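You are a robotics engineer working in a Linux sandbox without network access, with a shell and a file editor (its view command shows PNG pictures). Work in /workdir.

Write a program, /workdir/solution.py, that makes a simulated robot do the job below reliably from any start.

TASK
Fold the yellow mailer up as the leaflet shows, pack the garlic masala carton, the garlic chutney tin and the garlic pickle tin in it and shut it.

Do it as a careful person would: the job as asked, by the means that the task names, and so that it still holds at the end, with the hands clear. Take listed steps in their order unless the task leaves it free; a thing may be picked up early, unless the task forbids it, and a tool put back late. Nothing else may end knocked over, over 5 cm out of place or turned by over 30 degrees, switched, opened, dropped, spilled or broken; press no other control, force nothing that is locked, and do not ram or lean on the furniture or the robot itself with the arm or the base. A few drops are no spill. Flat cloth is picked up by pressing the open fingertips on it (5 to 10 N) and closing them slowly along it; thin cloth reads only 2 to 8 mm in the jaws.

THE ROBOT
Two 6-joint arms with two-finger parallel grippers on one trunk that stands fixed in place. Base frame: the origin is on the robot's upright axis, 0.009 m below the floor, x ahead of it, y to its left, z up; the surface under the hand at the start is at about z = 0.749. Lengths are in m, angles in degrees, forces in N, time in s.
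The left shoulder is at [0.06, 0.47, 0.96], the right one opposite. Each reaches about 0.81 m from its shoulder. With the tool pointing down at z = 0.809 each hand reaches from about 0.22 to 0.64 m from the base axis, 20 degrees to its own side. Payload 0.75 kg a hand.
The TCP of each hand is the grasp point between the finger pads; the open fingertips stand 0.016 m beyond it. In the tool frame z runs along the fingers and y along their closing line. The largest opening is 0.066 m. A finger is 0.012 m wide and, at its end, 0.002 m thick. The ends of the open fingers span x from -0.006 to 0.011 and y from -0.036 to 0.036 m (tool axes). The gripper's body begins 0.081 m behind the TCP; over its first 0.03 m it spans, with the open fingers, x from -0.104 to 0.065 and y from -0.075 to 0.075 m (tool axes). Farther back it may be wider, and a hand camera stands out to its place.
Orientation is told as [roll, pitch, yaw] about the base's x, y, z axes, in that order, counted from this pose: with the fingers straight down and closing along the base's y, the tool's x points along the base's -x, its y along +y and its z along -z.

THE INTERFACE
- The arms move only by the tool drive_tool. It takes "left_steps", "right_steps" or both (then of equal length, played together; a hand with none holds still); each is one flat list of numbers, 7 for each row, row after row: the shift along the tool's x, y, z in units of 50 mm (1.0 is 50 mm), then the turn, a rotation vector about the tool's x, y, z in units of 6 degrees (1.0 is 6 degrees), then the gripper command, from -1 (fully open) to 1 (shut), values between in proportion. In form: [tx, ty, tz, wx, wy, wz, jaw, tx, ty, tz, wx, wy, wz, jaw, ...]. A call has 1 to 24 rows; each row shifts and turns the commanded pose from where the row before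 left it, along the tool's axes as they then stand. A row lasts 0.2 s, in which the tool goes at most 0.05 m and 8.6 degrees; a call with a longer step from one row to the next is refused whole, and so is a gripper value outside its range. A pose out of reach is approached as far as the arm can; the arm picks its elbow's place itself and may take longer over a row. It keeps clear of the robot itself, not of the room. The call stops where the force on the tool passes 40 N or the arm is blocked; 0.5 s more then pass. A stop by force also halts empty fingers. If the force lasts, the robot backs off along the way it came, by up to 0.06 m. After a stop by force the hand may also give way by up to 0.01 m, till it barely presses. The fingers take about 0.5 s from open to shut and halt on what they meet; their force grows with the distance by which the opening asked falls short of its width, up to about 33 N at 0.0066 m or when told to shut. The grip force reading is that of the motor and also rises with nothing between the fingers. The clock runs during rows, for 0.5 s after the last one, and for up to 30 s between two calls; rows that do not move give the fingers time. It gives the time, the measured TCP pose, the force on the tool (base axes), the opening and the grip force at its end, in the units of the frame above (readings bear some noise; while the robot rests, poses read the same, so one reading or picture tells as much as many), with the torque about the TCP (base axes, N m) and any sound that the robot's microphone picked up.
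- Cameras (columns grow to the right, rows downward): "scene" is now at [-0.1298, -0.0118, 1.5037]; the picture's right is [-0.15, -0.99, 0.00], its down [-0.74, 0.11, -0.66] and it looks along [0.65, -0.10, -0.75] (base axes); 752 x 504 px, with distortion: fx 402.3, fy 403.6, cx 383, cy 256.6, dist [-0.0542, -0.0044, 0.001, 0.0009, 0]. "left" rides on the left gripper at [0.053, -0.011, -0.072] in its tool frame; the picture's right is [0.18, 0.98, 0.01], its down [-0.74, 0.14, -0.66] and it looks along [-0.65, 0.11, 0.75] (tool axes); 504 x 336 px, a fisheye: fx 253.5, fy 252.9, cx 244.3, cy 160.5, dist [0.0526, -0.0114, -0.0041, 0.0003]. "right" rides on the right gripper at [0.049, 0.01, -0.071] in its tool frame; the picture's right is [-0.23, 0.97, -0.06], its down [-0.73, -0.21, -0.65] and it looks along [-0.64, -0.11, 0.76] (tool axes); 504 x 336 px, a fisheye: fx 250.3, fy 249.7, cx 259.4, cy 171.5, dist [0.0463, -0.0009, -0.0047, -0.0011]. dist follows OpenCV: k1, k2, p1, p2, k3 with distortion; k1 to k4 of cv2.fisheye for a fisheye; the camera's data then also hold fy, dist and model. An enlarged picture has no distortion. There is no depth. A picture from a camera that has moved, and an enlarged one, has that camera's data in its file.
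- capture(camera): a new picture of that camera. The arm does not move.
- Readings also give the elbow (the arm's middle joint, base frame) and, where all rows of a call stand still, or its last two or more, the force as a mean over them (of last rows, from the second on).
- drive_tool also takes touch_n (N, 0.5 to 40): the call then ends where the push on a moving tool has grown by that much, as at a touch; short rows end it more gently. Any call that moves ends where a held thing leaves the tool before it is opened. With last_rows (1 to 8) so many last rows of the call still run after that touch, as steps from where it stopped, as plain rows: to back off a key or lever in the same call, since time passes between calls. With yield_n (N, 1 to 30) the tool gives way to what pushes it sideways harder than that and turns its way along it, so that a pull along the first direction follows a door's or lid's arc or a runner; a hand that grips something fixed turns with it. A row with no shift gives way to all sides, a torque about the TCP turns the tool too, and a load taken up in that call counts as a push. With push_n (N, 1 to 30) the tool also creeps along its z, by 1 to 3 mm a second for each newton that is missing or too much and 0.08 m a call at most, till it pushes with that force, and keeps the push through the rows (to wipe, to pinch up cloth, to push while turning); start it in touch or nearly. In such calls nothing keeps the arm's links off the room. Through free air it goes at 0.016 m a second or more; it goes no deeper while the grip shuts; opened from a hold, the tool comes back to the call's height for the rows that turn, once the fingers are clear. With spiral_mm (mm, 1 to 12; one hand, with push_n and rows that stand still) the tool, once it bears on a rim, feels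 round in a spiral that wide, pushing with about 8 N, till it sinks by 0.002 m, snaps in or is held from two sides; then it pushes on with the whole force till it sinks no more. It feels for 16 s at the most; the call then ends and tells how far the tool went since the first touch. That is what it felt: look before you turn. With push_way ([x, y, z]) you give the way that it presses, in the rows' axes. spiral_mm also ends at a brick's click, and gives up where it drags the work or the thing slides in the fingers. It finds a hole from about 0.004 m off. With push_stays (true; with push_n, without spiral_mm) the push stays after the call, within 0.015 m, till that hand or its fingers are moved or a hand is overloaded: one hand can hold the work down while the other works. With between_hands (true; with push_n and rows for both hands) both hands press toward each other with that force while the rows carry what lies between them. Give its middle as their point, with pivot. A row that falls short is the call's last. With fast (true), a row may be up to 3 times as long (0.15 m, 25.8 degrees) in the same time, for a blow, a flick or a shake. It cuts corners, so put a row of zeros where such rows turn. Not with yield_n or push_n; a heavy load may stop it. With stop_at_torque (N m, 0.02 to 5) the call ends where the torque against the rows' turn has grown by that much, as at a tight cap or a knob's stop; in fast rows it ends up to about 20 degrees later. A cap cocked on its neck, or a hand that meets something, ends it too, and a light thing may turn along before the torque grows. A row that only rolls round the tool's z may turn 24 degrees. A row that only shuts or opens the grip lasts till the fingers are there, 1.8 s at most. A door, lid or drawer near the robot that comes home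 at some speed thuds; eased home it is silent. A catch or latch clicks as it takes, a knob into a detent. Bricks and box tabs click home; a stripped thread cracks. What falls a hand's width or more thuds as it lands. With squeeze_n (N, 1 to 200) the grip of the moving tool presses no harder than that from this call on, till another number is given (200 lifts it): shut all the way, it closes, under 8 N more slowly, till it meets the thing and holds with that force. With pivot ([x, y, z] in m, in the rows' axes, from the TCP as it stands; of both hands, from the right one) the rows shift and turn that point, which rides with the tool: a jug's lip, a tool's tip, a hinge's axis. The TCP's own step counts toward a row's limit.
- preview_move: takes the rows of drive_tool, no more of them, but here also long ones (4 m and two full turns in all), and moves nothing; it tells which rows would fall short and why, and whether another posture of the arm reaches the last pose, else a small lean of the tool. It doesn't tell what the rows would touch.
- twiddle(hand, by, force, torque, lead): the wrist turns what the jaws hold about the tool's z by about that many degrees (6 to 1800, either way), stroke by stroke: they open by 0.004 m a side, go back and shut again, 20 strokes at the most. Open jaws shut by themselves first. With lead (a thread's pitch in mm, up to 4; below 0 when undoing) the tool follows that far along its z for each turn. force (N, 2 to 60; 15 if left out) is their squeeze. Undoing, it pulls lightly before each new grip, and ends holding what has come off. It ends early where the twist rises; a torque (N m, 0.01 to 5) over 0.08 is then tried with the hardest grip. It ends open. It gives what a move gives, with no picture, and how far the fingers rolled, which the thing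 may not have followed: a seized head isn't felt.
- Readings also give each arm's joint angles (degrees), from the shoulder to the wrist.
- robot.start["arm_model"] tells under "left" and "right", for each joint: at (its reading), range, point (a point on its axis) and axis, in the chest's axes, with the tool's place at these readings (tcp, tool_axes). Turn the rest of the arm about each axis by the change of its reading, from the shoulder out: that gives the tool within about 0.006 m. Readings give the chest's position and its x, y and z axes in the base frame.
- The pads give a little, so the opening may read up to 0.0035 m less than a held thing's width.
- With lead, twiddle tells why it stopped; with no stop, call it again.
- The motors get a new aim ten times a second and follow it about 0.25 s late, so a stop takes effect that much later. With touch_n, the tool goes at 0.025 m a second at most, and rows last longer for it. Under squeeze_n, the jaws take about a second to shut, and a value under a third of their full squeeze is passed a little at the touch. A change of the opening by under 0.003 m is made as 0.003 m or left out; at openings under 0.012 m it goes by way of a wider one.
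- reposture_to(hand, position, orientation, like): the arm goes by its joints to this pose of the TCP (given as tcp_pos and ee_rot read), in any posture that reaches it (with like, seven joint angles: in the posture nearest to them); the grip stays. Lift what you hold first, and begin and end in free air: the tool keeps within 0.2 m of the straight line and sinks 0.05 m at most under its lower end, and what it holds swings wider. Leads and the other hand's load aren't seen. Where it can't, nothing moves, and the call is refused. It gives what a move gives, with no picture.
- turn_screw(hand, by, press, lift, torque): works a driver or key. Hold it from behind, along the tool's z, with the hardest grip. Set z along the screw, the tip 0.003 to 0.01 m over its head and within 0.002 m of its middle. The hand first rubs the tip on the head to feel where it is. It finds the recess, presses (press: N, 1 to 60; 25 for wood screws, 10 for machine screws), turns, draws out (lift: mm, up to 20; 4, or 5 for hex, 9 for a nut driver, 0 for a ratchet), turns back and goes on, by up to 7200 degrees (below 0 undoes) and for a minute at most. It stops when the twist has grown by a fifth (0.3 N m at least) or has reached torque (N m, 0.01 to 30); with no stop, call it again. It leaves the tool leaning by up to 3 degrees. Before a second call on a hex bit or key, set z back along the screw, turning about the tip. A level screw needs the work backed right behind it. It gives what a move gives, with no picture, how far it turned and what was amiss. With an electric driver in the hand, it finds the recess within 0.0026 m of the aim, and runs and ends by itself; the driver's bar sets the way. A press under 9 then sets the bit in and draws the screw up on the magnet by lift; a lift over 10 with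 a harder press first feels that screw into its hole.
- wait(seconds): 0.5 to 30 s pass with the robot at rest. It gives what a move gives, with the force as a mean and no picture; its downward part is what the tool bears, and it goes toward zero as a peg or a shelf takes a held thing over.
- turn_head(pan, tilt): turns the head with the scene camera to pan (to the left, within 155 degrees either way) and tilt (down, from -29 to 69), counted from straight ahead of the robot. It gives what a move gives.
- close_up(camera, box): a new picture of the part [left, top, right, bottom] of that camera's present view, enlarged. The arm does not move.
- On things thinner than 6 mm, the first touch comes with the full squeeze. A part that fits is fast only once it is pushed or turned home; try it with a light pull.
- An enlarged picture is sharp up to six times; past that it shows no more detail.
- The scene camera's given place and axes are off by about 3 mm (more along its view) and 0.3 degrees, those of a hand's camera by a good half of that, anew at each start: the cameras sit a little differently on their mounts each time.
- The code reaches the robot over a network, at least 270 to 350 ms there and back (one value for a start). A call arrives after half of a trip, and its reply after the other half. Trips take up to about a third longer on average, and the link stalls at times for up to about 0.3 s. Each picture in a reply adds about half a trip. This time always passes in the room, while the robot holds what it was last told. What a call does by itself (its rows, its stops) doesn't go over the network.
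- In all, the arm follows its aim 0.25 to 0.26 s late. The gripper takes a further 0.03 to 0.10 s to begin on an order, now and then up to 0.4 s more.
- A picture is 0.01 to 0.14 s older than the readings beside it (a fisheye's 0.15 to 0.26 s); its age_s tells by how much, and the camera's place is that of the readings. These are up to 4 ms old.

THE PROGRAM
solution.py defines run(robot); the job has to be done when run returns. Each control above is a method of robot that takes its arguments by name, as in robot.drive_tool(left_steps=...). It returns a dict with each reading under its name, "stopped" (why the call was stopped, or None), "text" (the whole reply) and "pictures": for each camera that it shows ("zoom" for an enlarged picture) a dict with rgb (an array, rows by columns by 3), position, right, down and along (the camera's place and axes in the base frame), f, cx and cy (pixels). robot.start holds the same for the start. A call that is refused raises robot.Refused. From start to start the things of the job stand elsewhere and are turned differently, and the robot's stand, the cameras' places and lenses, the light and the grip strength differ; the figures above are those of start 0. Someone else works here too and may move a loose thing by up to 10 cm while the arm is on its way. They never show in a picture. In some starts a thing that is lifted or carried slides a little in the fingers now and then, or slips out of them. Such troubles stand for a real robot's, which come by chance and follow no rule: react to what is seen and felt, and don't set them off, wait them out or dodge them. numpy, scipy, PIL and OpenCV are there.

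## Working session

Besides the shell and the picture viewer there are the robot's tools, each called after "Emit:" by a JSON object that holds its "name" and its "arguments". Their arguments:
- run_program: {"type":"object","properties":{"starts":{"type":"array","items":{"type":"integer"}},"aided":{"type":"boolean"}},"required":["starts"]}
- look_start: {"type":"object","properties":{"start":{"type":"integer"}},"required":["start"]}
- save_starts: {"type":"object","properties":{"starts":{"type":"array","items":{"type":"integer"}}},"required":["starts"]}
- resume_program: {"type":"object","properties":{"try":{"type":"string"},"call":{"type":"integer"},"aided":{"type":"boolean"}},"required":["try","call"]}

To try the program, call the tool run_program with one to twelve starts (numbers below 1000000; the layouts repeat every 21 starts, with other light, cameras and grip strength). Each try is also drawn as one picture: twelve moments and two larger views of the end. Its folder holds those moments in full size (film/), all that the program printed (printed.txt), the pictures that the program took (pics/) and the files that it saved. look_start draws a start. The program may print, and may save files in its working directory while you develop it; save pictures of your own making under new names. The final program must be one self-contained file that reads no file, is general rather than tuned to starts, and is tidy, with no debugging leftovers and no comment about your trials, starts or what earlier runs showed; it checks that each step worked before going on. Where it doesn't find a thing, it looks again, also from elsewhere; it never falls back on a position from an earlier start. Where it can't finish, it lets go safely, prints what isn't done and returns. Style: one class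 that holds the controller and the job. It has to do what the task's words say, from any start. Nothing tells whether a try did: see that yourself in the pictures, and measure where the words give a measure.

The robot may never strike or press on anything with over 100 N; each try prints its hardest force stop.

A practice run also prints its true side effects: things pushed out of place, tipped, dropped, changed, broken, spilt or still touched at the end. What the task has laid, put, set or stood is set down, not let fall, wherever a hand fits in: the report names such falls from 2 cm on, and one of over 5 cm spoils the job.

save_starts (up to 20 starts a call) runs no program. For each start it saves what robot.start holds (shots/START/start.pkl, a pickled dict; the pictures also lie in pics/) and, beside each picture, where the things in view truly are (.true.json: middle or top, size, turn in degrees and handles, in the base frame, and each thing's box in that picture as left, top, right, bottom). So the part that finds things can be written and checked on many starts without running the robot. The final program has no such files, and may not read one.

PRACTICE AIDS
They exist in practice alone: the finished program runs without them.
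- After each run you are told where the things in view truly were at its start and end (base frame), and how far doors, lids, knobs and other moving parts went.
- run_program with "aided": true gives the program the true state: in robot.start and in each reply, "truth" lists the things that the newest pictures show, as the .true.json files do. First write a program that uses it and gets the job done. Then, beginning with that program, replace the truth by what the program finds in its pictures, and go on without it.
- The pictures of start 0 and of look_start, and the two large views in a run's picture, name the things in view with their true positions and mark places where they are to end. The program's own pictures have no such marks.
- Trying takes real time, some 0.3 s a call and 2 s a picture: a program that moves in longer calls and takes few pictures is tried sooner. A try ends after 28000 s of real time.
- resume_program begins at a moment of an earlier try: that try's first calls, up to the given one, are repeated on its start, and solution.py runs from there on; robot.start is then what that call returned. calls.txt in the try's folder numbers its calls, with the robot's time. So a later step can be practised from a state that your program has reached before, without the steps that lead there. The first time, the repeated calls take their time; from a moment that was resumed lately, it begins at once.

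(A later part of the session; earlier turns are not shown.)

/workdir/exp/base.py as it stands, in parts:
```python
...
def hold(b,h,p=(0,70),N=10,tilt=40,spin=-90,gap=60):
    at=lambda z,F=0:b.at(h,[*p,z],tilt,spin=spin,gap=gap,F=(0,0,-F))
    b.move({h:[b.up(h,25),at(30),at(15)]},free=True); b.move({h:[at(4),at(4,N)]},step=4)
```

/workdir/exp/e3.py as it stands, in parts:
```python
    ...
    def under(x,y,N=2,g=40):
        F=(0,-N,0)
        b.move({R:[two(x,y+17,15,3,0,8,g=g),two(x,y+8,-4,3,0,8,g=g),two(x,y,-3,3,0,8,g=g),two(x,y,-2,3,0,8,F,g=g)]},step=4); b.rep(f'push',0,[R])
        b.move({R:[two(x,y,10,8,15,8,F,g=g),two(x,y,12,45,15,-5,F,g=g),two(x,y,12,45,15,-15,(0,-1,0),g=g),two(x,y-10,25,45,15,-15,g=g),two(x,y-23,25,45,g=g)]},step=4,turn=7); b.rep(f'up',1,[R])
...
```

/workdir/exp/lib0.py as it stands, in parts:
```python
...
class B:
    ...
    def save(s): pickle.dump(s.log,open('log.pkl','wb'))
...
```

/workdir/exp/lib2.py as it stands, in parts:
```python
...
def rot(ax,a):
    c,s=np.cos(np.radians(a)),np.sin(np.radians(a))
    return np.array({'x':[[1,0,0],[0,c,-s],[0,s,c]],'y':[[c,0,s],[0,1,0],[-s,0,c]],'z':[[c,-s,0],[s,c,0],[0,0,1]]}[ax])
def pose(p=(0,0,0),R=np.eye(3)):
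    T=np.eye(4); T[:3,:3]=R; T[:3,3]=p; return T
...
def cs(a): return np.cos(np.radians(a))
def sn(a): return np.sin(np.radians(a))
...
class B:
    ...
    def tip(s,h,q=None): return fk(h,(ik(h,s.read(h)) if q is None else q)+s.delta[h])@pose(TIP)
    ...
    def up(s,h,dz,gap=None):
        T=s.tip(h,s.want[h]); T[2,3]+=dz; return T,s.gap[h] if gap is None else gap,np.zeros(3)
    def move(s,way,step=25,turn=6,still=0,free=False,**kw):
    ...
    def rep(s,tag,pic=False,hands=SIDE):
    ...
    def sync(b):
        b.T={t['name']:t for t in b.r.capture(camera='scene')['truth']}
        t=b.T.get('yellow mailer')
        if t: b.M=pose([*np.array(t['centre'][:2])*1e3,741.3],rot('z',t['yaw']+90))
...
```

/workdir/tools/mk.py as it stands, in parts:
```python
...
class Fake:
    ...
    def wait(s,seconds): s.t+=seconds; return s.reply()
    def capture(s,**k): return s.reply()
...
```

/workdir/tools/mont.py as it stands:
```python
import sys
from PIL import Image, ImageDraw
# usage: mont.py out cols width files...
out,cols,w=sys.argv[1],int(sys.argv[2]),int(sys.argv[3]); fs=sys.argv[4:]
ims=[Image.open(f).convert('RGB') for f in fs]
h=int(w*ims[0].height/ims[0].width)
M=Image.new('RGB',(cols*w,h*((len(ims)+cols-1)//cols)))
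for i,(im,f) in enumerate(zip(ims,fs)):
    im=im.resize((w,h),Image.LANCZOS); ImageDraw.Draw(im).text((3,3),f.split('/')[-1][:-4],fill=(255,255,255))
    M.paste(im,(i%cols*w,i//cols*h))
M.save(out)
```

Emit:
{"name": "resume_program", "arguments": {"try": "018_start3", "call": 27, "aided": true}}

```text
start 3: the program ran to its end; ended at 128 s after 47 calls; force stops 0; side effects: none; picture: runs/019_start3/film.png
truly, at the start (base frame, m): yellow mailer middle [0.341, 0.027, 0.741], turned -94.0 degrees; garlic masala carton middle [0.335, 0.349, 0.75], turned -116.0 degrees; yellow mailer inside top [0.345, 0.027, 0.743], turned -94.0 degrees; garlic chutney tin middle [0.393, -0.288, 0.749], turned -113.0 degrees; garlic pickle tin middle [0.505, -0.345, 0.751], turned 167.0 degrees; yellow mailer left outer wall middle [0.35, 0.157, 0.741], turned to 0.0 degrees (shut 90.0, open 0.0); yellow mailer left wall top middle [0.353, 0.192, 0.741], turned to 0.0 degrees (shut 90.0, open 0.0); yellow mailer left front ear middle [0.258, 0.156, 0.741], turned to -0.0 degrees (shut 90.0, open 0.0); yellow mailer right inner wall middle [0.328, -0.171, 0.741], turned to 0.0 degrees (shut 90.0, open 0.0); yellow mailer right wall top middle [0.33, -0.137, 0.741], turned to 0.0 degrees (shut 90.0, open 0.0); yellow mailer front wall middle [0.249, 0.034, 0.741], turned to 0.0 degrees (shut 90.0, open 0.0); yellow mailer left back ear middle [0.441, 0.143, 0.741], turned to 0.0 degrees (shut 90.0, open 0.0); yellow mailer right outer wall middle [0.332, -0.102, 0.741], turned to 0.0 degrees (shut 90.0, open 0.0); yellow mailer left inner wall middle [0.355, 0.226, 0.741], turned to 0.0 degrees (shut 90.0, open 0.0); yellow mailer back wall middle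 [0.434, 0.021, 0.741], turned to -0.0 degrees (shut 90.0, open 0.0); yellow mailer right front ear middle [0.241, -0.089, 0.741], turned to -0.0 degrees (shut 90.0, open 0.0)
truly, at the end (base frame, m): yellow mailer middle [0.363, 0.008, 0.741], turned -92.0 degrees; garlic masala carton middle [0.335, 0.349, 0.75], turned -116.0 degrees; yellow mailer inside top [0.367, 0.008, 0.743], turned -92.0 degrees; garlic chutney tin middle [0.399, -0.447, 0.749], turned -112.0 degrees; garlic pickle tin middle [0.505, -0.345, 0.751], turned 167.0 degrees; yellow mailer left back ear middle [0.459, 0.127, 0.742], turned to 1.2 degrees (shut 90.0, open 0.0); yellow mailer right inner wall middle [0.355, -0.191, 0.743], turned to 0.3 degrees (shut 90.0, open 0.0); yellow mailer right wall top middle [0.356, -0.157, 0.742], turned to 0.5 degrees (shut 90.0, open 0.0); yellow mailer left lid wing middle [0.552, 0.111, 0.742], turned to -0.0 degrees (shut 90.0, open 0.0); yellow mailer right outer wall middle [0.358, -0.122, 0.742], turned to 0.7 degrees (shut 90.0, open 0.0); yellow mailer left outer wall middle [0.368, 0.138, 0.741], turned to -0.0 degrees (shut 90.0, open 0.0); yellow mailer back wall middle [0.456, 0.004, 0.742], turned to 0.2 degrees (shut 90.0, open 0.0); yellow mailer left wall top middle [0.369, 0.173, 0.741], turned to 0.1 degrees (shut 90.0, open 0.0); yellow mailer left inner wall middle [0.371, 0.207, 0.741], turned to -0.0 degrees (shut 90.0, open 0.0); yellow mailer right back ear middle [0.45, -0.118, 0.742], turned to 1.3 degrees (shut 90.0, open 0.0); yellow mailer right front ear middle [0.266, -0.111, 0.743], turned to 1.2 degrees (shut 90.0, open 0.0)
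truly, parts that move: yellow mailer left outer wall turns from 90 (shut) to 0 (open) degrees: 0 at the start, 0 to 0 on the way, -0 at the end; yellow mailer left wall top turns from 90 (shut) to 0 (open) degrees: 0 at the start, 0 to 0.1 on the way, 0.1 at the end; yellow mailer left front ear turns from 90 (shut) to 0 (open) degrees: -0 at the start, -0.2 to 0.3 on the way, 0.3 at the end; yellow mailer right inner wall turns from 90 (shut) to 0 (open) degrees: 0 at the start, 0 to 0.3 on the way, 0.3 at the end; yellow mailer right wall top turns from 90 (shut) to 0 (open) degrees: 0 at the start, 0 to 0.5 on the way, 0.5 at the end; yellow mailer front wall turns from 90 (shut) to 0 (open) degrees: 0 at the start, 0 to 2.9 on the way, 1.2 at the end; yellow mailer left back ear turns from 90 (shut) to 0 (open) degrees: 0 at the start, -0.1 to 13.8 on the way, 1.2 at the end; yellow mailer right outer wall turns from 90 (shut) to 0 (open) degrees: 0 at the start, 0 to 1.8 on the way, 0.7 at the end
pre -1 1.5 8 #30 re[ 1.1 -1.3 2.2] M[0 0 0] y-3
down #31 re[ 0.4 0.3 -1. ] M[0 0 0] y-3
shut w59.3 f5.8 #32 re[ 1.4 0.5 -0.7] M[0 0 0] y-3
level w59.3 f5.8 #34 re[1.6 0.3 2.1] M[0 0 0] y-3 fw1 rfe2
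up w41.3 f0.0 #36 re[ 0.8 0.1 -1.2] M[1 0 0] y-3 fw1 rfe1
off #39 M[1 0 0] y-3 fw1 rfe1
pre 1 3 8 #41 re[ 1.4 2. -0.8] M[1 0 0] y-3
down #42 re[-1.4 1.6 -2.1] M[1 0 0] y-3
shut w43.4 f7.3 #43 re[ 2.4 2.3 -2.3] M[-1 0 0] y-3
level w30.4 f0.3 #45 re[1.5 0. 1.1] M[0 0 0] y-2
  ! ['right hand out of reach, approached as far as the arm can: row 6 (row 6: joint 2 at its end (1 is at the shoulder); short by 0.003 m and 4.0 degrees)']
up w0.0 f24.3 #47 re[ 0. -0. 0.] M[1 0 0] y-2
off #50 M[1 0 0] y-2
pre -1 3 5 #54 le[1.6 1.1 2. ] M[0 0 0] y-2 fw1 rfe1
down #55 le[0.8 0.3 0.2] M[0 0 0] y-2 fw1 rfe1
shut w53.6 f2.9 #56 le[-1.7 -0.5 -0.2] M[-2 1 0] y-2 rfe1
level w53.3 f3.0 #58 le[-0.8 -1.5 3.6] M[0 1 0] y-1 fw3 rfe1
up w36.4 f0.0 #60 le[ 0.2 -0.5 -2.2] M[3 0 0] y-1 fw1 rfe1
off #63 M[3 0 0] y-1 fw1 rfe1
pre 1 1.5 15 #65 le[-1.5 0.1 -5.3] M[3 0 0] y-1 rfe1
down #66 le[ 0.3 -1.2 1.6] M[3 0 0] y-1 rfe1
shut w55.4 f15.6 #67 le[ 1.1 -1.1 0.8] M[2 1 0] y-2 rfe1
level w55.4 f15.6 #69 le[ 1.1 -1.5 2.6] M[1 1 0] y-2 rfe1
up w55.1 f15.9 #71 le[-1.1 0.6 -0.2] M[-11 6 6] y-2 t3 lbe14 rbe1 row2
off #74 M[-11 6 0] y-2 lbe1 rbe1 rfe1
MARK lifts 74
```

```bash
cd /workdir
cat exp/base.py > exp/e7.py && cat >> exp/e7.py <<'E'
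def W(b,h): return f"w{b.last[h+'_gripper_width']*1e3:.1f} f{b.last[h+'_grasp_force']}"
def earlift(b,h,sx,t0=1.8,top=55,y=113,spin=-90):
    def at(z,g,t=0,F=0,a=0):
        H=pose([sx*61.5,0,0]); C=pose([sx*93,0,0])
        return b.at(h,[sx*93,y,z],0,spin=spin,gap=g,F=(0,0,-F),M=b.M@H@pose(R=rot('y',-sx*a))@np.linalg.inv(H)@C@pose(R=rot('y',sx*t))@np.linalg.inv(C))
    b.move({h:[b.up(h,40),at(70,66,t0),at(20,66,t0)]},free=True); b.move({h:at(9,66,t0)},free=True)
    b.move({h:[at(0,66,t0),at(0,66,t0,4)]},step=4); b.rep(f'down {sx}',0,[h])
    b.move({h:at(0,55,t0,4)},squeeze_n=200,still=2); b.rep(' near '+W(b,h),0,[h])
    b.move({h:[at(-2,55,-2,5),at(-2,55,0,5)]},turn=1.5); b.rep(' level '+W(b,h),0,[h])
    b.move({h:at(-2,30,0,5)},still=2); b.rep(' shut '+W(b,h),0,[h])
    b.move({h:[at(-1,30,a=a) for a in np.linspace(0,top,6)[1:]]},step=10); b.rep(' up '+W(b,h),1,[h])
    b.wait(5); b.rep(' held '+W(b,h),0,[h])
    b.move({h:at(-1,62,a=top)},still=2); b.move({h:[at(15,62,a=top),at(60,62,a=0)]}); b.rep(' off',1,[]); b.sync()
def lifts(b):
    b.move({R:[b.up(R,40),b.at(R,[0,200,80],30,spin=-90)]})
    earlift(b,L,-1,top=10); earlift(b,L,1,top=10)
    b.move({L:[b.up(L,40),b.at(L,[0,200,80],30,spin=-90)]})
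    earlift(b,R,1); earlift(b,R,-1,top=45)
STEPS=[prep,lifts]
E
python tools/mk.py exp/e7.py 018_start3 prep
```

```text
resume 018_start3 call 27
down -1 |  near w55.0 f0 |  level w55.0 f0 |  shut w30.0 f0 |  up w30.0 f0 |  held w30.0 f0 |  off | down 1 |  near w55.0 f0 |  level w55.0 f0 |  shut w30.0 f0 |  up w30.0 f0 |  held w30.0 f0 |  off | down 1 |  near w55.0 f0 |  level w55.0 f0 |  shut w30.0 f0 |  up w30.0 f0 |  held w30.0 f0 |  off | down -1 |  near w55.0 f0 |  level w55.0 f0 |  shut w30.0 f0 |  up w30.0 f0 |  held w30.0 f0 |  off | MARK lifts
time 95
```

Emit:
{"name": "resume_program", "arguments": {"try": "018_start3", "call": 27, "aided": true}}

```text
start 3: the program ran to its end; ended at 151 s after 54 calls; force stops 0; side effects: parcel left back ear is still touched; parcel left side is still touched; picture: runs/020_start3/film.png
truly, at the start (base frame, m): yellow mailer middle [0.341, 0.027, 0.741], turned -94.0 degrees; garlic masala carton middle [0.335, 0.349, 0.75], turned -116.0 degrees; yellow mailer inside top [0.345, 0.027, 0.743], turned -94.0 degrees; garlic chutney tin middle [0.393, -0.288, 0.749], turned -113.0 degrees; garlic pickle tin middle [0.505, -0.345, 0.751], turned 167.0 degrees; yellow mailer left outer wall middle [0.35, 0.157, 0.741], turned to 0.0 degrees (shut 90.0, open 0.0); yellow mailer left wall top middle [0.353, 0.192, 0.741], turned to 0.0 degrees (shut 90.0, open 0.0); yellow mailer left front ear middle [0.258, 0.156, 0.741], turned to -0.0 degrees (shut 90.0, open 0.0); yellow mailer right inner wall middle [0.328, -0.171, 0.741], turned to 0.0 degrees (shut 90.0, open 0.0); yellow mailer right wall top middle [0.33, -0.137, 0.741], turned to 0.0 degrees (shut 90.0, open 0.0); yellow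 mailer front wall middle [0.249, 0.034, 0.741], turned to 0.0 degrees (shut 90.0, open 0.0); yellow mailer left back ear middle [0.441, 0.143, 0.741], turned to 0.0 degrees (shut 90.0, open 0.0); yellow mailer right outer wall middle [0.332, -0.102, 0.741], turned to 0.0 degrees (shut 90.0, open 0.0); yellow mailer left inner wall middle [0.355, 0.226, 0.741], turned to 0.0 degrees (shut 90.0, open 0.0); yellow mailer back wall middle [0.434, 0.021, 0.741], turned to -0.0 degrees (shut 90.0, open 0.0); yellow mailer right front ear middle [0.241, -0.089, 0.741], turned to -0.0 degrees (shut 90.0, open 0.0)
truly, at the end (base frame, m): yellow mailer middle [0.305, 0.106, 0.783], turned -94.0 degrees; garlic masala carton middle [0.335, 0.349, 0.75], turned -116.0 degrees; yellow mailer inside top [0.308, 0.105, 0.784], turned -94.0 degrees; garlic chutney tin middle [0.399, -0.447, 0.749], turned -112.0 degrees; yellow mailer left back ear middle [0.405, 0.215, 0.821], turned to -1.2 degrees (shut 90.0, open 0.0); yellow mailer right front ear middle [0.204, -0.004, 0.747], turned to 4.9 degrees (shut 90.0, open 0.0); yellow mailer right outer wall middle [0.294, -0.02, 0.754], turned to 6.5 degrees (shut 90.0, open 0.0); yellow mailer left lid wing middle [0.497, 0.194, 0.826], turned to 0.0 degrees (shut 90.0, open 0.0); yellow mailer left outer wall middle [0.315, 0.232, 0.813], turned to -2.8 degrees (shut 90.0, open 0.0); yellow mailer right wall top middle [0.291, -0.055, 0.75], turned to 2.6 degrees (shut 90.0, open 0.0); yellow mailer left wall top middle [0.317, 0.266, 0.82], turned to 0.3 degrees (shut 90.0, open 0.0); yellow mailer right inner wall middle [0.288, -0.089, 0.748], turned to 2.5 degrees (shut 90.0, open 0.0); yellow mailer left inner wall middle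 [0.32, 0.299, 0.827], turned to 0.0 degrees (shut 90.0, open 0.0); yellow mailer back wall middle [0.397, 0.096, 0.791], turned to 0.4 degrees (shut 90.0, open 0.0); yellow mailer front wall middle [0.213, 0.115, 0.775], turned to 1.4 degrees (shut 90.0, open 0.0); yellow mailer lid middle [0.488, 0.088, 0.799], turned to -1.5 degrees (shut 90.0, open 0.0)
truly, parts that move: yellow mailer left outer wall turns from 90 (shut) to 0 (open) degrees: 0 at the start, -7.1 to 0 on the way, -2.8 at the end; yellow mailer left wall top turns from 90 (shut) to 0 (open) degrees: 0 at the start, 0 to 0.3 on the way, 0.3 at the end; yellow mailer left front ear turns from 90 (shut) to 0 (open) degrees: -0 at the start, -0 to 1 on the way, 0 at the end; yellow mailer right inner wall turns from 90 (shut) to 0 (open) degrees: 0 at the start, 0 to 2.5 on the way, 2.5 at the end; yellow mailer right wall top turns from 90 (shut) to 0 (open) degrees: 0 at the start, 0 to 2.6 on the way, 2.6 at the end; yellow mailer front wall turns from 90 (shut) to 0 (open) degrees: 0 at the start, -0.1 to 3.7 on the way, 1.4 at the end; yellow mailer left back ear turns from 90 (shut) to 0 (open) degrees: 0 at the start, -6.7 to 2.7 on the way, -1.2 at the end; yellow mailer right outer wall turns from 90 (shut) to 0 (open) degrees: 0 at the start, 0 to 17.5 on the way, 6.5 at the end
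0 0 0] y-5
near w57.5 f8.4 #45 le[-0.3 -0. 1.7] M[-2 0 0] y-5
level w56.2 f4.5 #46 le[ 1.5 -1.3 4.6] M[-2 -1 1] y-5 bw1 lbe3 l-1
shut w54.9 f33.1 #47 le[ 1.6 -1.4 3. ] M[-2 -1 0] y-5
up w54.9 f32.7 #49 le[ 1.3 -1.4 1.8] M[-2 -1 0] y-5 bw10
held w54.9 f33.2 #50 le[ 1.2 -1.5 1.9] M[-2 -1 0] y-5 bw10
off #53 M[-2 2 40] y-4 t10 lbe-3 low-4
down 1 #58 re[-0.7 0.6 -3. ] M[-95 89 90] y-4 t7 lbe-7 low-6 l-1
near w54.9 f0.7 #59 re[ 0.7 0.8 -3.1] M[-95 89 90] y-4 t7 lbe-7 low-6 l-1
level w54.3 f0.0 #60 re[ 0.9 0.8 -1.8] M[-95 89 90] y-4 t7 lbe-7 low-6 l-1
shut w30.4 f0.2 #61 re[ 1.5 1.2 -1.9] M[-94 89 90] y-4 t7 lbe-7 low-6 l-1
up w30.4 f0.0 #63 re[-2. -0.5 -0.7] M[-94 88 73] y-4 t3 bw1 lbe-6 low-6 l-1
held w30.4 f0.0 #64 re[-1.6 -0.5 -0.6] M[-94 88 72] y-4 t3 bw1 lbe-6 low-6 l-1
off #67 M[-94 91 58] y-4 t9 lbe-5 low-6 l-2
  ! ["right hand out of reach, approached as far as the arm can: row 14 (row 14: the arm would meet the robot's body; short by 0.021 m and 1.0 degrees)"]
  ! ["right hand out of reach, approached as far as the arm can: row 1 (row 1: the arm would meet the robot's body; short by 0.027 m and 0.0 degrees)"]
  ! ["right hand out of reach, approached as far as the arm can: row 1 (row 1: the arm would meet the robot's body; short by 0.01 m and 0.0 degrees)"]
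down -1 #71 re[ 0. -0. 0.] M[ 0 0 58] y-4 t9 lbe-4 low-5
  ! ["right hand out of reach, approached as far as the arm can: row 1 (row 1: the arm would meet the robot's body; short by 0.032 m and 1.0 degrees)"]
near w62.4 f0.0 #72 re[ 0. -0. 0.] M[ 0 0 58] y-4 t9 lbe-4 low-5
  ! ["right hand out of reach, approached as far as the arm can: row 1 (row 1: the arm would meet the robot's body; short by 0.029 m and 2.0 degrees)"]
level w55.4 f0.1 #73 re[ 0. -0. 0.] M[ 0 0 58] y-4 t9 lbe-4 low-5
  ! ["right hand out of reach, approached as far as the arm can: row 1 (row 1: the arm would meet the robot's body; short by 0.027 m and 1.0 degrees)"]
shut w46.3 f0.0 #74 re[ 0. -0. 0.] M[ 0 0 57] y-4 t9 lbe-4 low-5
  ! ["right hand out of reach, approached as far as the arm can: row 2 (row 2: the arm would meet the robot's body; short by 0.009 m and 2.0 degrees)"]
up w30.4 f0.1 #76 re[ 0. -0. 0.] M[ 0 0 57] y-4 t9 lbe-4 low-5
held w30.4 f0.1 #77 re[ 0. -0. 0.] M[ 0 0 57] y-4 t9 lbe-4 low-4
  ! ["right hand out of reach, approached as far as the arm can: row 7 (row 7: the arm would meet the robot's body; short by 0.005 m and 5.0 degrees)"]
off #80 M[ 0 4 42] y-4 t15 fw1 lbe-1 low-3 rfe5 riw2 row6 rwt3
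MARK lifts 81
```

```bash
cd /workdir && head -9 runs/020_start3/printed.txt; python tools/mont.py v/a.png 2 600 $(ls runs/020_start3/pics/*zoom.png | head -4)
```

```text
down -1 #31 le[ 1. -0.3 0.4] M[0 0 0] y-3
near w57.5 f8.6 #32 le[ 0.8 -0.7 0.5] M[1 0 0] y-2
level w57.5 f9.1 #33 le[ 0.5 -0.7 3.7] M[1 0 0] y-2 fw2 lfe1
shut w30.4 f0.1 #34 le[-1.4 -2.8 3.8] M[13 6 0] y-3
up w30.4 f0.1 #36 le[-0.9 -2.6 0.2] M[13 6 0] y-4
held w30.4 f0.1 #37 le[-0.9 -2.5 0.2] M[13 6 0] y-4
off #40 M[21 2 0] y-4
down 1 #44 le[-0.5 0.7 1.5] M[0 0 0] y-5
near w57.5 f8.4 #45 le[-0.3 -0. 1.7] M[-2 0 0] y-5
```

View /workdir/v/a.png

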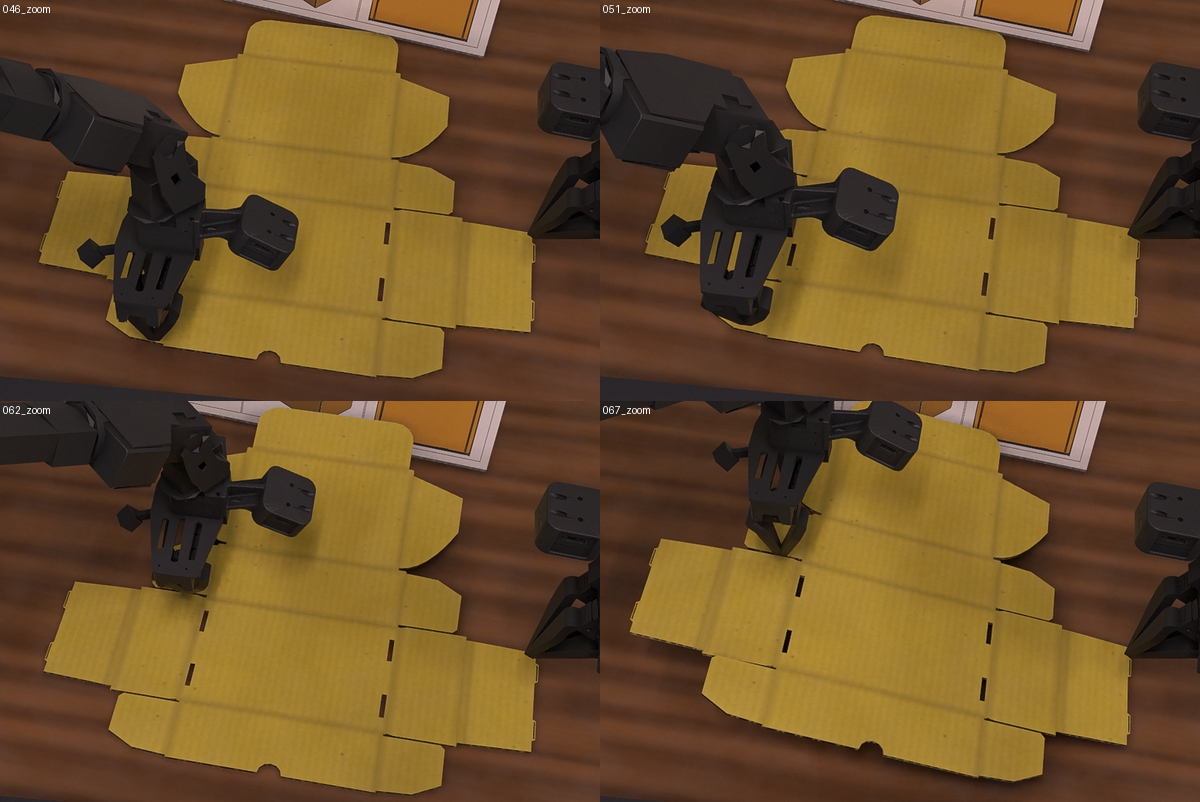

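```bash
cd /workdir
cat exp/base.py > exp/e7.py && cat >> exp/e7.py <<'E'
def loc(b,h): return (np.linalg.inv(b.M)@b.tip(h))[:3,3]-(np.linalg.inv(b.M)@b.tip(h,b.want[h]))[:3,3]
def lift(b,h,x,y,r,tilt,N=3,top=40,step=14,scan=False,slow=1.5):
    at=lambda y,z,F=(0,0,0):b.at(h,[x,y,z],tilt,gap=66,finger=1,F=F)
    b.move({h:[b.up(h,30),at(y+6,45),at(y+6,20)]},free=True); b.move({h:at(y+6,8)},free=True)
    if scan:
        o=[]
        for z in (4,2,0,-2,-4,-6,-8,-10,-8,-6,-4,-2,0,2,4,6): b.move({h:at(y+6,z)}); o.append(round(z+loc(b,h)[2],1))
        print(np.array(o))
    b.move({h:at(y+6,-8)},step=3); z0=-8+loc(b,h)[2]; b.rep(f'touch {x} t{tilt} N{N} z0 {z0:.1f}',0,[h])
    b.move({h:[at(y,-8,(0,-N,0)),at(y,z0-1,(0,-N,0))]},step=slow); b.rep(f' push',0,[h])
    b.move({h:[at(y,z0+3,(0,-N,0))]},step=slow); b.rep(f' +3',0,[h])
    b.move({h:[at(y-r+r*cs(a),r*sn(a)+z0,(0,-N*cs(a),-N*sn(a))) for a in np.linspace(0,top,5)[1:]]},step=step); b.rep(' up',0,[h])
    b.move({h:at(y+10,r*sn(top)+10)},step=10); b.rep(' off',0,[])
def lifts(b):
    hold(b,L)
    lift(b,R,0,228,63,20,scan=True); lift(b,R,-88,151,56,30,N=4); lift(b,R,88,151,56,20,N=5)
    b.move({R:b.up(R,50)}); hold(b,R)
    lift(b,L,0,228,63,20,N=4,scan=True); lift(b,L,-88,151,56,20); lift(b,L,88,151,56,45,N=4)
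STEPS=[prep,lifts]
E
python tools/mk.py exp/e7.py 018_start3 prep >/dev/null
```

```text
(no output)
```

Emit:
{"name": "resume_program", "arguments": {"try": "018_start3", "call": 27, "aided": true}}

```text
start 3: the program ran to its end; ended at 176 s after 79 calls; force stops 4, the hardest at 42 N; side effects: parcel left back ear is still touched; parcel right side is still touched; picture: runs/021_start3/film.png
truly, at the start (base frame, m): yellow mailer middle [0.341, 0.027, 0.741], turned -94.0 degrees; garlic masala carton middle [0.335, 0.349, 0.75], turned -116.0 degrees; yellow mailer inside top [0.345, 0.027, 0.743], turned -94.0 degrees; garlic chutney tin middle [0.393, -0.288, 0.749], turned -113.0 degrees; garlic pickle tin middle [0.505, -0.345, 0.751], turned 167.0 degrees; yellow mailer left outer wall middle [0.35, 0.157, 0.741], turned to 0.0 degrees (shut 90.0, open 0.0); yellow mailer left wall top middle [0.353, 0.192, 0.741], turned to 0.0 degrees (shut 90.0, open 0.0); yellow mailer left front ear middle [0.258, 0.156, 0.741], turned to -0.0 degrees (shut 90.0, open 0.0); yellow mailer right inner wall middle [0.328, -0.171, 0.741], turned to 0.0 degrees (shut 90.0, open 0.0); yellow mailer right wall top middle [0.33, -0.137, 0.741], turned to 0.0 degrees (shut 90.0, open 0.0); yellow mailer front wall middle [0.249, 0.034, 0.741], turned to 0.0 degrees (shut 90.0, open 0.0); yellow mailer left back ear middle [0.441, 0.143, 0.741], turned to 0.0 degrees (shut 90.0, open 0.0); yellow mailer right outer wall middle [0.332, -0.102, 0.741], turned to 0.0 degrees (shut 90.0, open 0.0); yellow mailer left inner wall middle [0.355, 0.226, 0.741], turned to 0.0 degrees (shut 90.0, open 0.0); yellow mailer back wall middle [0.434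, 0.021, 0.741], turned to -0.0 degrees (shut 90.0, open 0.0); yellow mailer right front ear middle [0.241, -0.089, 0.741], turned to -0.0 degrees (shut 90.0, open 0.0)
truly, at the end (base frame, m): yellow mailer middle [0.361, 0.026, 0.757], turned -93.0 degrees; garlic masala carton middle [0.335, 0.349, 0.75], turned -116.0 degrees; yellow mailer inside top [0.365, 0.026, 0.758], turned -93.0 degrees; garlic chutney tin middle [0.399, -0.447, 0.749], turned -112.0 degrees; garlic pickle tin middle [0.505, -0.345, 0.751], turned 167.0 degrees; yellow mailer right outer wall middle [0.353, -0.102, 0.742], turned to 8.2 degrees (shut 90.0, open 0.0); yellow mailer left back ear middle [0.46, 0.141, 0.779], turned to 9.7 degrees (shut 90.0, open 0.0); yellow mailer right wall top middle [0.351, -0.137, 0.741], turned to 0.7 degrees (shut 90.0, open 0.0); yellow mailer right back ear middle [0.445, -0.1, 0.742], turned to 8.5 degrees (shut 90.0, open 0.0); yellow mailer right inner wall middle [0.349, -0.171, 0.742], turned to 0.9 degrees (shut 90.0, open 0.0); yellow mailer left lid wing middle [0.552, 0.124, 0.773], turned to 0.0 degrees (shut 90.0, open 0.0); yellow mailer left outer wall middle [0.369, 0.155, 0.776], turned to 0.0 degrees (shut 90.0, open 0.0); yellow mailer right front ear middle [0.262, -0.089, 0.742], turned to 7.6 degrees (shut 90.0, open 0.0); yellow mailer left wall top middle [0.371, 0.189, 0.782], turned to -0.1 degrees (shut 90.0, open 0.0); yellow mailer back wall middle [0.454, 0.021, 0.756], turned to -1.0 degrees (shut 90.0, open 0.0); yellow mailer left inner wall middle [0.373, 0.223, 0.787], turned to 0.1 degrees (shut 90.0, open 0.0)
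truly, parts that move: yellow mailer left outer wall turns from 90 (shut) to 0 (open) degrees: 0 at the start, 0 to 0 on the way, 0 at the end; yellow mailer left wall top turns from 90 (shut) to 0 (open) degrees: 0 at the start, -0.1 to 0 on the way, -0.1 at the end; yellow mailer left front ear turns from 90 (shut) to 0 (open) degrees: -0 at the start, -0 to -0 on the way, -0 at the end; yellow mailer right inner wall turns from 90 (shut) to 0 (open) degrees: 0 at the start, 0 to 0.9 on the way, 0.9 at the end; yellow mailer right wall top turns from 90 (shut) to 0 (open) degrees: 0 at the start, 0 to 0.8 on the way, 0.7 at the end; yellow mailer front wall turns from 90 (shut) to 0 (open) degrees: 0 at the start, 0 to 0 on the way, 0 at the end; yellow mailer left back ear turns from 90 (shut) to 0 (open) degrees: 0 at the start, 0 to 14.5 on the way, 9.7 at the end; yellow mailer right outer wall turns from 90 (shut) to 0 (open) degrees: 0 at the start, 0 to 8.2 on the way, 8.2 at the end
[ 1.8  1.3 -1.  -2.8 -2.8 -2.8 -2.9 -3.  -2.8 -2.7 -2.7 -2.7 -2.5 -0.1  2.1  4.4]
touch 0 t20 N3 z0 -2.8 #48 re[-1.6 0.2 5.2] M[0 0 0] y-3
push #49 re[-1.5 -3.3 2.5] M[0 1 0] y-3
+3 #50 re[-2.7 -2.8 -0.5] M[0 1 0] y-3
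up #51 re[-5.7 -6.8 -1.1] M[0 1 0] y-3
off #52 M[0 1 0] y-3
touch -88 t30 N4 z0 -0.8 #55 re[ 2.3 -2. 7.2] M[0 1 0] y-3
  ! ['stopped in row 5 (right hand): the force on the tool passed its limit at 42 N (the readings are from after the stop); the commanded pose is now the measured one']
push #56 re[ 0. -0. 0.] M[0 1 0] y-3
+3 #57 re[-5.4 -5.5 1.7] M[0 1 0] y-3
up #58 re[-4.7 -0.4 -2.1] M[0 1 0] y-3
off #59 M[1 1 0] y-3
touch 88 t20 N5 z0 -2.7 #62 re[ 1.4 -2. 5.3] M[1 1 0] y-3
push #63 re[-14.2 -29.7 7.3] M[-11 29 0] y-3
+3 #64 re[-13.7 -30.4 7.3] M[-11 29 0] y-3
up #65 re[-14. -21. 0.8] M[-11 29 0] y-3
off #66 M[-11 29 0] y-3
[5.3 3.7 3.4 3.5 3.5 3.4 3.4 3.6 3.7 3.7 3.7 3.7 3.9 4.  5.4 5.8]
touch 0 t20 N4 z0 3.4 #88 le[ 0.7 -0.8 11.4] M[-11 29 0] y-4
  ! ['stopped in row 4 (left hand): the force on the tool passed its limit at 40 N (the readings are from after the stop); the commanded pose is now the measured one']
push #89 le[0. 0. 0.] M[-10 30 0] y-4
+3 #90 le[ 0.9 4. -3.6] M[-10 30 0] y-4
up #91 le[-10.2 2.6 -18.2] M[-10 30 0] y-4
off #92 M[-10 30 0] y-4
  ! ['stopped in row 6 (left hand): the force on the tool passed its limit at 41 N (the readings are from after the stop); the commanded pose is now the measured one']
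touch -88 t20 N3 z0 -8.0 #95 le[0. 0. 0.] M[-7 28 0] y-3
  ! ['stopped in row 10 (left hand): the force on the tool passed its limit at 40 N (the readings are from after the stop); the commanded pose is now the measured one']
push #96 le[0. 0. 0.] M[-4 23 0] y-3
+3 #97 le[ 8.7 -5.5 7.5] M[-4 22 0] y-3
up #98 le[-4.4 -9. -0.8] M[-4 22 0] y-3
off #99 M[-4 22 0] y-3
touch 88 t45 N4 z0 4.1 #102 le[ 6.1 -2.1 12.1] M[-3 22 0] y-3
push #103 le[ 7.4 -1. 5.5] M[-3 18 0] y-3 lbe6
+3 #104 le[ 4.9 -4.3 3.9] M[-5 16 0] y-3 lbe10
up #105 le[ 4.8 4.5 -4.8] M[-5 15 10] y-3 t5 lbe14 rbe6 rfe5 row6
off #106 M[-13 23 16] y-4 t9 bw-1 lbe10 rbe8 rfe8 row8
MARK lifts 106
```

```bash
cd /workdir && for r in 010 011; do sed -n '/^def run/,$p' runs/${r}_start3/solution.py | tail -n +7 | cut -c1-220; cut -c1-170 runs/${r}_start3/printed.txt | head -14; done; python tools/mont.py v/a.png 2 600 runs/021_start3/film/$(ls runs/021_start3/film | tail -1) runs/020_start3/film/$(ls runs/020_start3/film | tail -1); ls runs/021_start3/film
```

```text
    sync(b)
    f=lambda x,z,F=(0,0,0):b.at(R,[x,25,z],out=0,lean=-18,gap=66,finger=-1,F=F)
    hold=lambda z,F=(0,0,0):b.at(L,[45,-10,z],out=45,lean=20,F=F)
    b.move({L:hold(15),R:f(-135,15)},free=True); b.rep('pre',1)
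    b.move({L:[hold(4),hold(4,(0,0,-12))]},step=3)
    N=4
    edge=lambda a:f(-61.5-64.5*cs(a),64.5*sn(a)-2,(N*cs(a)+min(a/30,1)*sn(a),0,-N*sn(a)+min(a/30,1)*cs(a)))
    for top in(15,30,50):
        b.move({R:[f(-135,15),f(-135,-2),f(-127,-2)]},step=4)
        b.move({L:hold(4,(-2,0,-12)),R:edge(0)}); b.rep(f'push{N}')
        for a in range(5,top+1,5):
            b.move({R:edge(a)},step=2); b.rep(f' a{a} {ang(b,"front wall")}',0,[R])
        b.move({L:hold(4,(0,0,-12)),R:f(-140,64*sn(a)+10)},step=4); b.rep(f' off {ang(b,"front wall")}',0,[R])
        if ang(b,'front wall')>2: break
    b.move({R:[f(-135,-2),f(-121,-2),f(-118,10),f(-108,12)]},step=3); b.rep('under',R)
    arc=lambda a,r=48:f(-61.5-r*cs(a)-2*sn(a),r*sn(a)-2*cs(a))
    a0=15
    if ang(b,'front wall')<5: return
    b.move({L:[hold(20),b.at(L,[45,75,20],out=40),b.at(L,[45,75,4],out=40,F=(0,0,-10))]},step=10)
    for a in(45,90,120,150):
        b.move({R:[arc(t) for t in np.linspace(a0,a,8)]},step=8); b.rep(f'push{a}',1,[R])
        a0=max(8,a-80)
        b.move({R:[arc(t) for t in np.linspace(a,a0,8)]},step=8); b.rep(f'back{a0}',1,[R])
    b.last=robot.wait(seconds=15); b.rep('wait',1)
pre t16.6 l[44.4 -9.2 12.3]e[-0.6 0.8 -2.7] r[-104.8 -23.4 22.7]e[-1.2 1.6 -2.5] M[ 0. -0. -0.] y-7 t0
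  ! ['left hand out of reach, approached as far as the arm can: row 5 (row 5: joint 2 at its end (1 is at the shoulder); short by 0.013 m and 2.0 degrees)']
Traceback (most recent call last):
  File "solution.py", line 99, in run
    b.move({L:hold(4,(-2,0,-12)),R:edge(0)}); b.rep(f'push{N}')
    ~~~~~~^^^^^^^^^^^^^^^^^^^^^^^^^^^^^^^^^^
  File "solution.py", line 58, in move
    s.last=r=s.r.drive_tool(**{h+'_steps':[float(x) for row in rows[h][i:i+24] for x in row] for h in rows},**kw)
             ~~~~~~~~~~~~~~^^^^^^^^^^^^^^^^^^^^^^^^^^^^^^^^^^^^^^^^^^^^^^^^^^^^^^^^^^^^^^^^^^^^^^^^^^^^^^^^^^^^^^
pre t17.0 l[44.2 -4.5 13. ]e[-0.8 0.5 -2. ] r[-103.8 -23.9 22.4]e[-0.1 1.1 -2.8] M[ 0. -0. -0.] y-7 t0
push4 t23.9 l[45.9 -6.2 6.4]e[ 0.9 -1.2 2.4] r[-94.2 -23.4 8.8]e[0.4 1.6 0.6] M[ 1. -1. -0.] y-7 t0
a5 2.7 t25.4 r[-94.1 -23.5 12. ]e[ 0.3 1.5 -1.8] M[ 1. -1. -0.] y-7 t0 fw3
a10 7.8 t26.9 r[-93.7 -23.3 17.4]e[-0.1 1.7 -2. ] M[ 1. -1. -0.] y-7 t0 fw8
a15 0.1 t28.3 r[-61.1 -32.6 29.2]e[31.3 -7.6 4.3] M[ 1. -1. -0.] y-7 t0
off 0.1 t30.4 r[-108.3 -27.4 35. ]e[ 0.4 -2.4 -1.8] M[ 1. -1. -0.] y-7 t0
push4 t34.8 l[45.9 -6.1 6.4]e[ 0.9 -1.1 2.4] r[-93.9 -24.8 8.9]e[0.7 0.2 0.7] M[ 1. -1. -0.] y-7 t0
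a5 2.3 t36.3 r[-93.7 -24.8 11.5]e[ 0.6 0.2 -2.3] M[ 1. -1. -0.] y-7 t0 fw2
a10 7.2 t37.7 r[-93.4 -24.6 16.9]e[ 0.2 0.4 -2.5] M[ 1. -1. -0.] y-7 t0 fw7
a15 11.6 t39.2 r[-92.8 -24.5 21.9]e[-0.4 0.5 -3. ] M[ 1. -1. -0.] y-7 t0 fw12
a20 0.3 t40.7 r[-59.6 -34.8 32.4]e[31.2 -9.8 2.2] M[ 1. -1. -0.] y-7 t0
a25 0.3 t42.2 r[-53. -37.2 36.2]e[ 35.5 -12.2 0.7] M[ 1. -1. -0.] y-7 t0
a30 0.3 t43.7 r[-51. -38. 41.5]e[ 35. -13. 1.1] M[ 1. -1. -0.] y-7 t0
off 0.3 t46.0 r[-108.2 -27.4 50.3]e[ 0.5 -2.4 -1.9] M[ 1. -1. -0.] y-7 t0
00_43s.png
01_53s.png
02_64s.png
03_69s.png
04_83s.png
05_96s.png
06_108s.png
07_121s.png
08_135s.png
09_144s.png
10_162s.png
11_176s.png
```

```bash
cd /workdir && python - <<'E'
from PIL import Image
a=Image.open('runs/021_start3/film.png').crop((0,600,1280,1000)); b=Image.open('runs/020_start3/film.png').crop((0,600,1280,1000))
o=Image.new('RGB',(1280,800)); o.paste(a,(0,0)); o.paste(b,(0,400)); o.save('v/a.png')
E
```

```text
(no output)
```

View /workdir/v/a.png

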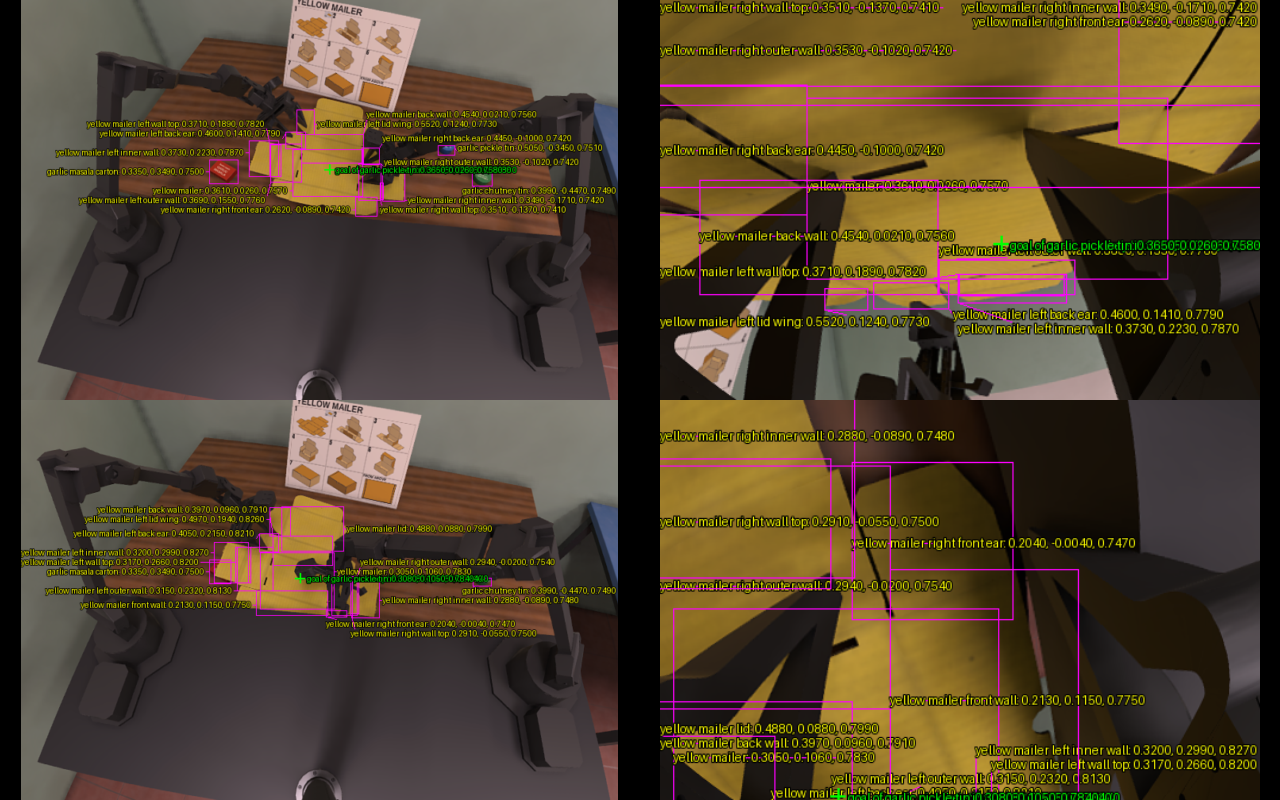

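```bash
cd /workdir && cat > solution.py <<'E'
def run(robot):
    robot.capture(camera='left')
    robot.close_up(camera='left',box=[260,110,440,230])
    robot.close_up(camera='right',box=[200,140,380,260])
    robot.close_up(camera='scene',box=[290,140,410,220])
E
```

```text
(no output)
```

Emit:
{"name": "resume_program", "arguments": {"try": "021_start3", "call": 104}}

```text
start 3: the program ran to its end; ended at 175 s after 4 calls; force stops 4, the hardest at 42 N; side effects: parcel is still touched; parcel left back ear is still touched; picture: runs/022_start3/film.png
truly, at the start (base frame, m): yellow mailer middle [0.341, 0.027, 0.741], turned -94.0 degrees; garlic masala carton middle [0.335, 0.349, 0.75], turned -116.0 degrees; yellow mailer inside top [0.345, 0.027, 0.743], turned -94.0 degrees; garlic chutney tin middle [0.393, -0.288, 0.749], turned -113.0 degrees; garlic pickle tin middle [0.505, -0.345, 0.751], turned 167.0 degrees; yellow mailer left outer wall middle [0.35, 0.157, 0.741], turned to 0.0 degrees (shut 90.0, open 0.0); yellow mailer left wall top middle [0.353, 0.192, 0.741], turned to 0.0 degrees (shut 90.0, open 0.0); yellow mailer left front ear middle [0.258, 0.156, 0.741], turned to -0.0 degrees (shut 90.0, open 0.0); yellow mailer right inner wall middle [0.328, -0.171, 0.741], turned to 0.0 degrees (shut 90.0, open 0.0); yellow mailer right wall top middle [0.33, -0.137, 0.741], turned to 0.0 degrees (shut 90.0, open 0.0); yellow mailer front wall middle [0.249, 0.034, 0.741], turned to 0.0 degrees (shut 90.0, open 0.0); yellow mailer left back ear middle [0.441, 0.143, 0.741], turned to 0.0 degrees (shut 90.0, open 0.0); yellow mailer right outer wall middle [0.332, -0.102, 0.741], turned to 0.0 degrees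 (shut 90.0, open 0.0); yellow mailer left inner wall middle [0.355, 0.226, 0.741], turned to 0.0 degrees (shut 90.0, open 0.0); yellow mailer back wall middle [0.434, 0.021, 0.741], turned to -0.0 degrees (shut 90.0, open 0.0); yellow mailer right front ear middle [0.241, -0.089, 0.741], turned to -0.0 degrees (shut 90.0, open 0.0)
truly, at the end (base frame, m): yellow mailer middle [0.368, 0.017, 0.741], turned -93.0 degrees; garlic masala carton middle [0.335, 0.349, 0.75], turned -116.0 degrees; yellow mailer inside top [0.372, 0.017, 0.743], turned -93.0 degrees; garlic chutney tin middle [0.399, -0.447, 0.749], turned -112.0 degrees; garlic pickle tin middle [0.505, -0.345, 0.751], turned 167.0 degrees; yellow mailer right outer wall middle [0.361, -0.113, 0.741], turned to 0.0 degrees (shut 90.0, open 0.0); yellow mailer left back ear middle [0.466, 0.134, 0.746], turned to 10.0 degrees (shut 90.0, open 0.0); yellow mailer right wall top middle [0.36, -0.148, 0.742], turned to 0.7 degrees (shut 90.0, open 0.0); yellow mailer right back ear middle [0.453, -0.11, 0.742], turned to 0.8 degrees (shut 90.0, open 0.0); yellow mailer left lid wing middle [0.559, 0.117, 0.741], turned to 0.0 degrees (shut 90.0, open 0.0); yellow mailer right inner wall middle [0.358, -0.182, 0.742], turned to 0.9 degrees (shut 90.0, open 0.0); yellow mailer left outer wall middle [0.375, 0.147, 0.741], turned to 0.0 degrees (shut 90.0, open 0.0); yellow mailer right front ear middle [0.27, -0.1, 0.741], turned to 0.0 degrees (shut 90.0, open 0.0); yellow mailer left wall top middle [0.377, 0.182, 0.741], turned to -0.1 degrees (shut 90.0, open 0.0); yellow mailer back wall middle [0.461, 0.012, 0.741], turned to -0.1 degrees (shut 90.0, open 0.0); yellow mailer left inner wall middle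 [0.379, 0.216, 0.742], turned to 0.1 degrees (shut 90.0, open 0.0)
truly, parts that move: yellow mailer left outer wall turns from 90 (shut) to 0 (open) degrees: 0 at the start, 0 to 0 on the way, 0 at the end; yellow mailer left wall top turns from 90 (shut) to 0 (open) degrees: 0 at the start, -0.1 to 0 on the way, -0.1 at the end; yellow mailer left front ear turns from 90 (shut) to 0 (open) degrees: -0 at the start, -0 to -0 on the way, -0 at the end; yellow mailer right inner wall turns from 90 (shut) to 0 (open) degrees: 0 at the start, 0 to 0.9 on the way, 0.9 at the end; yellow mailer right wall top turns from 90 (shut) to 0 (open) degrees: 0 at the start, 0 to 0.8 on the way, 0.7 at the end; yellow mailer front wall turns from 90 (shut) to 0 (open) degrees: 0 at the start, 0 to 0 on the way, 0 at the end; yellow mailer left back ear turns from 90 (shut) to 0 (open) degrees: 0 at the start, 0 to 10 on the way, 10 at the end; yellow mailer right outer wall turns from 90 (shut) to 0 (open) degrees: 0 at the start, 0 to 0.4 on the way, 0 at the end
```

```bash
cd /workdir && python tools/mont.py v/a.png 2 600 $(ls runs/022_start3/pics/*.png | tail -4)
```

```text
(no output)
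```

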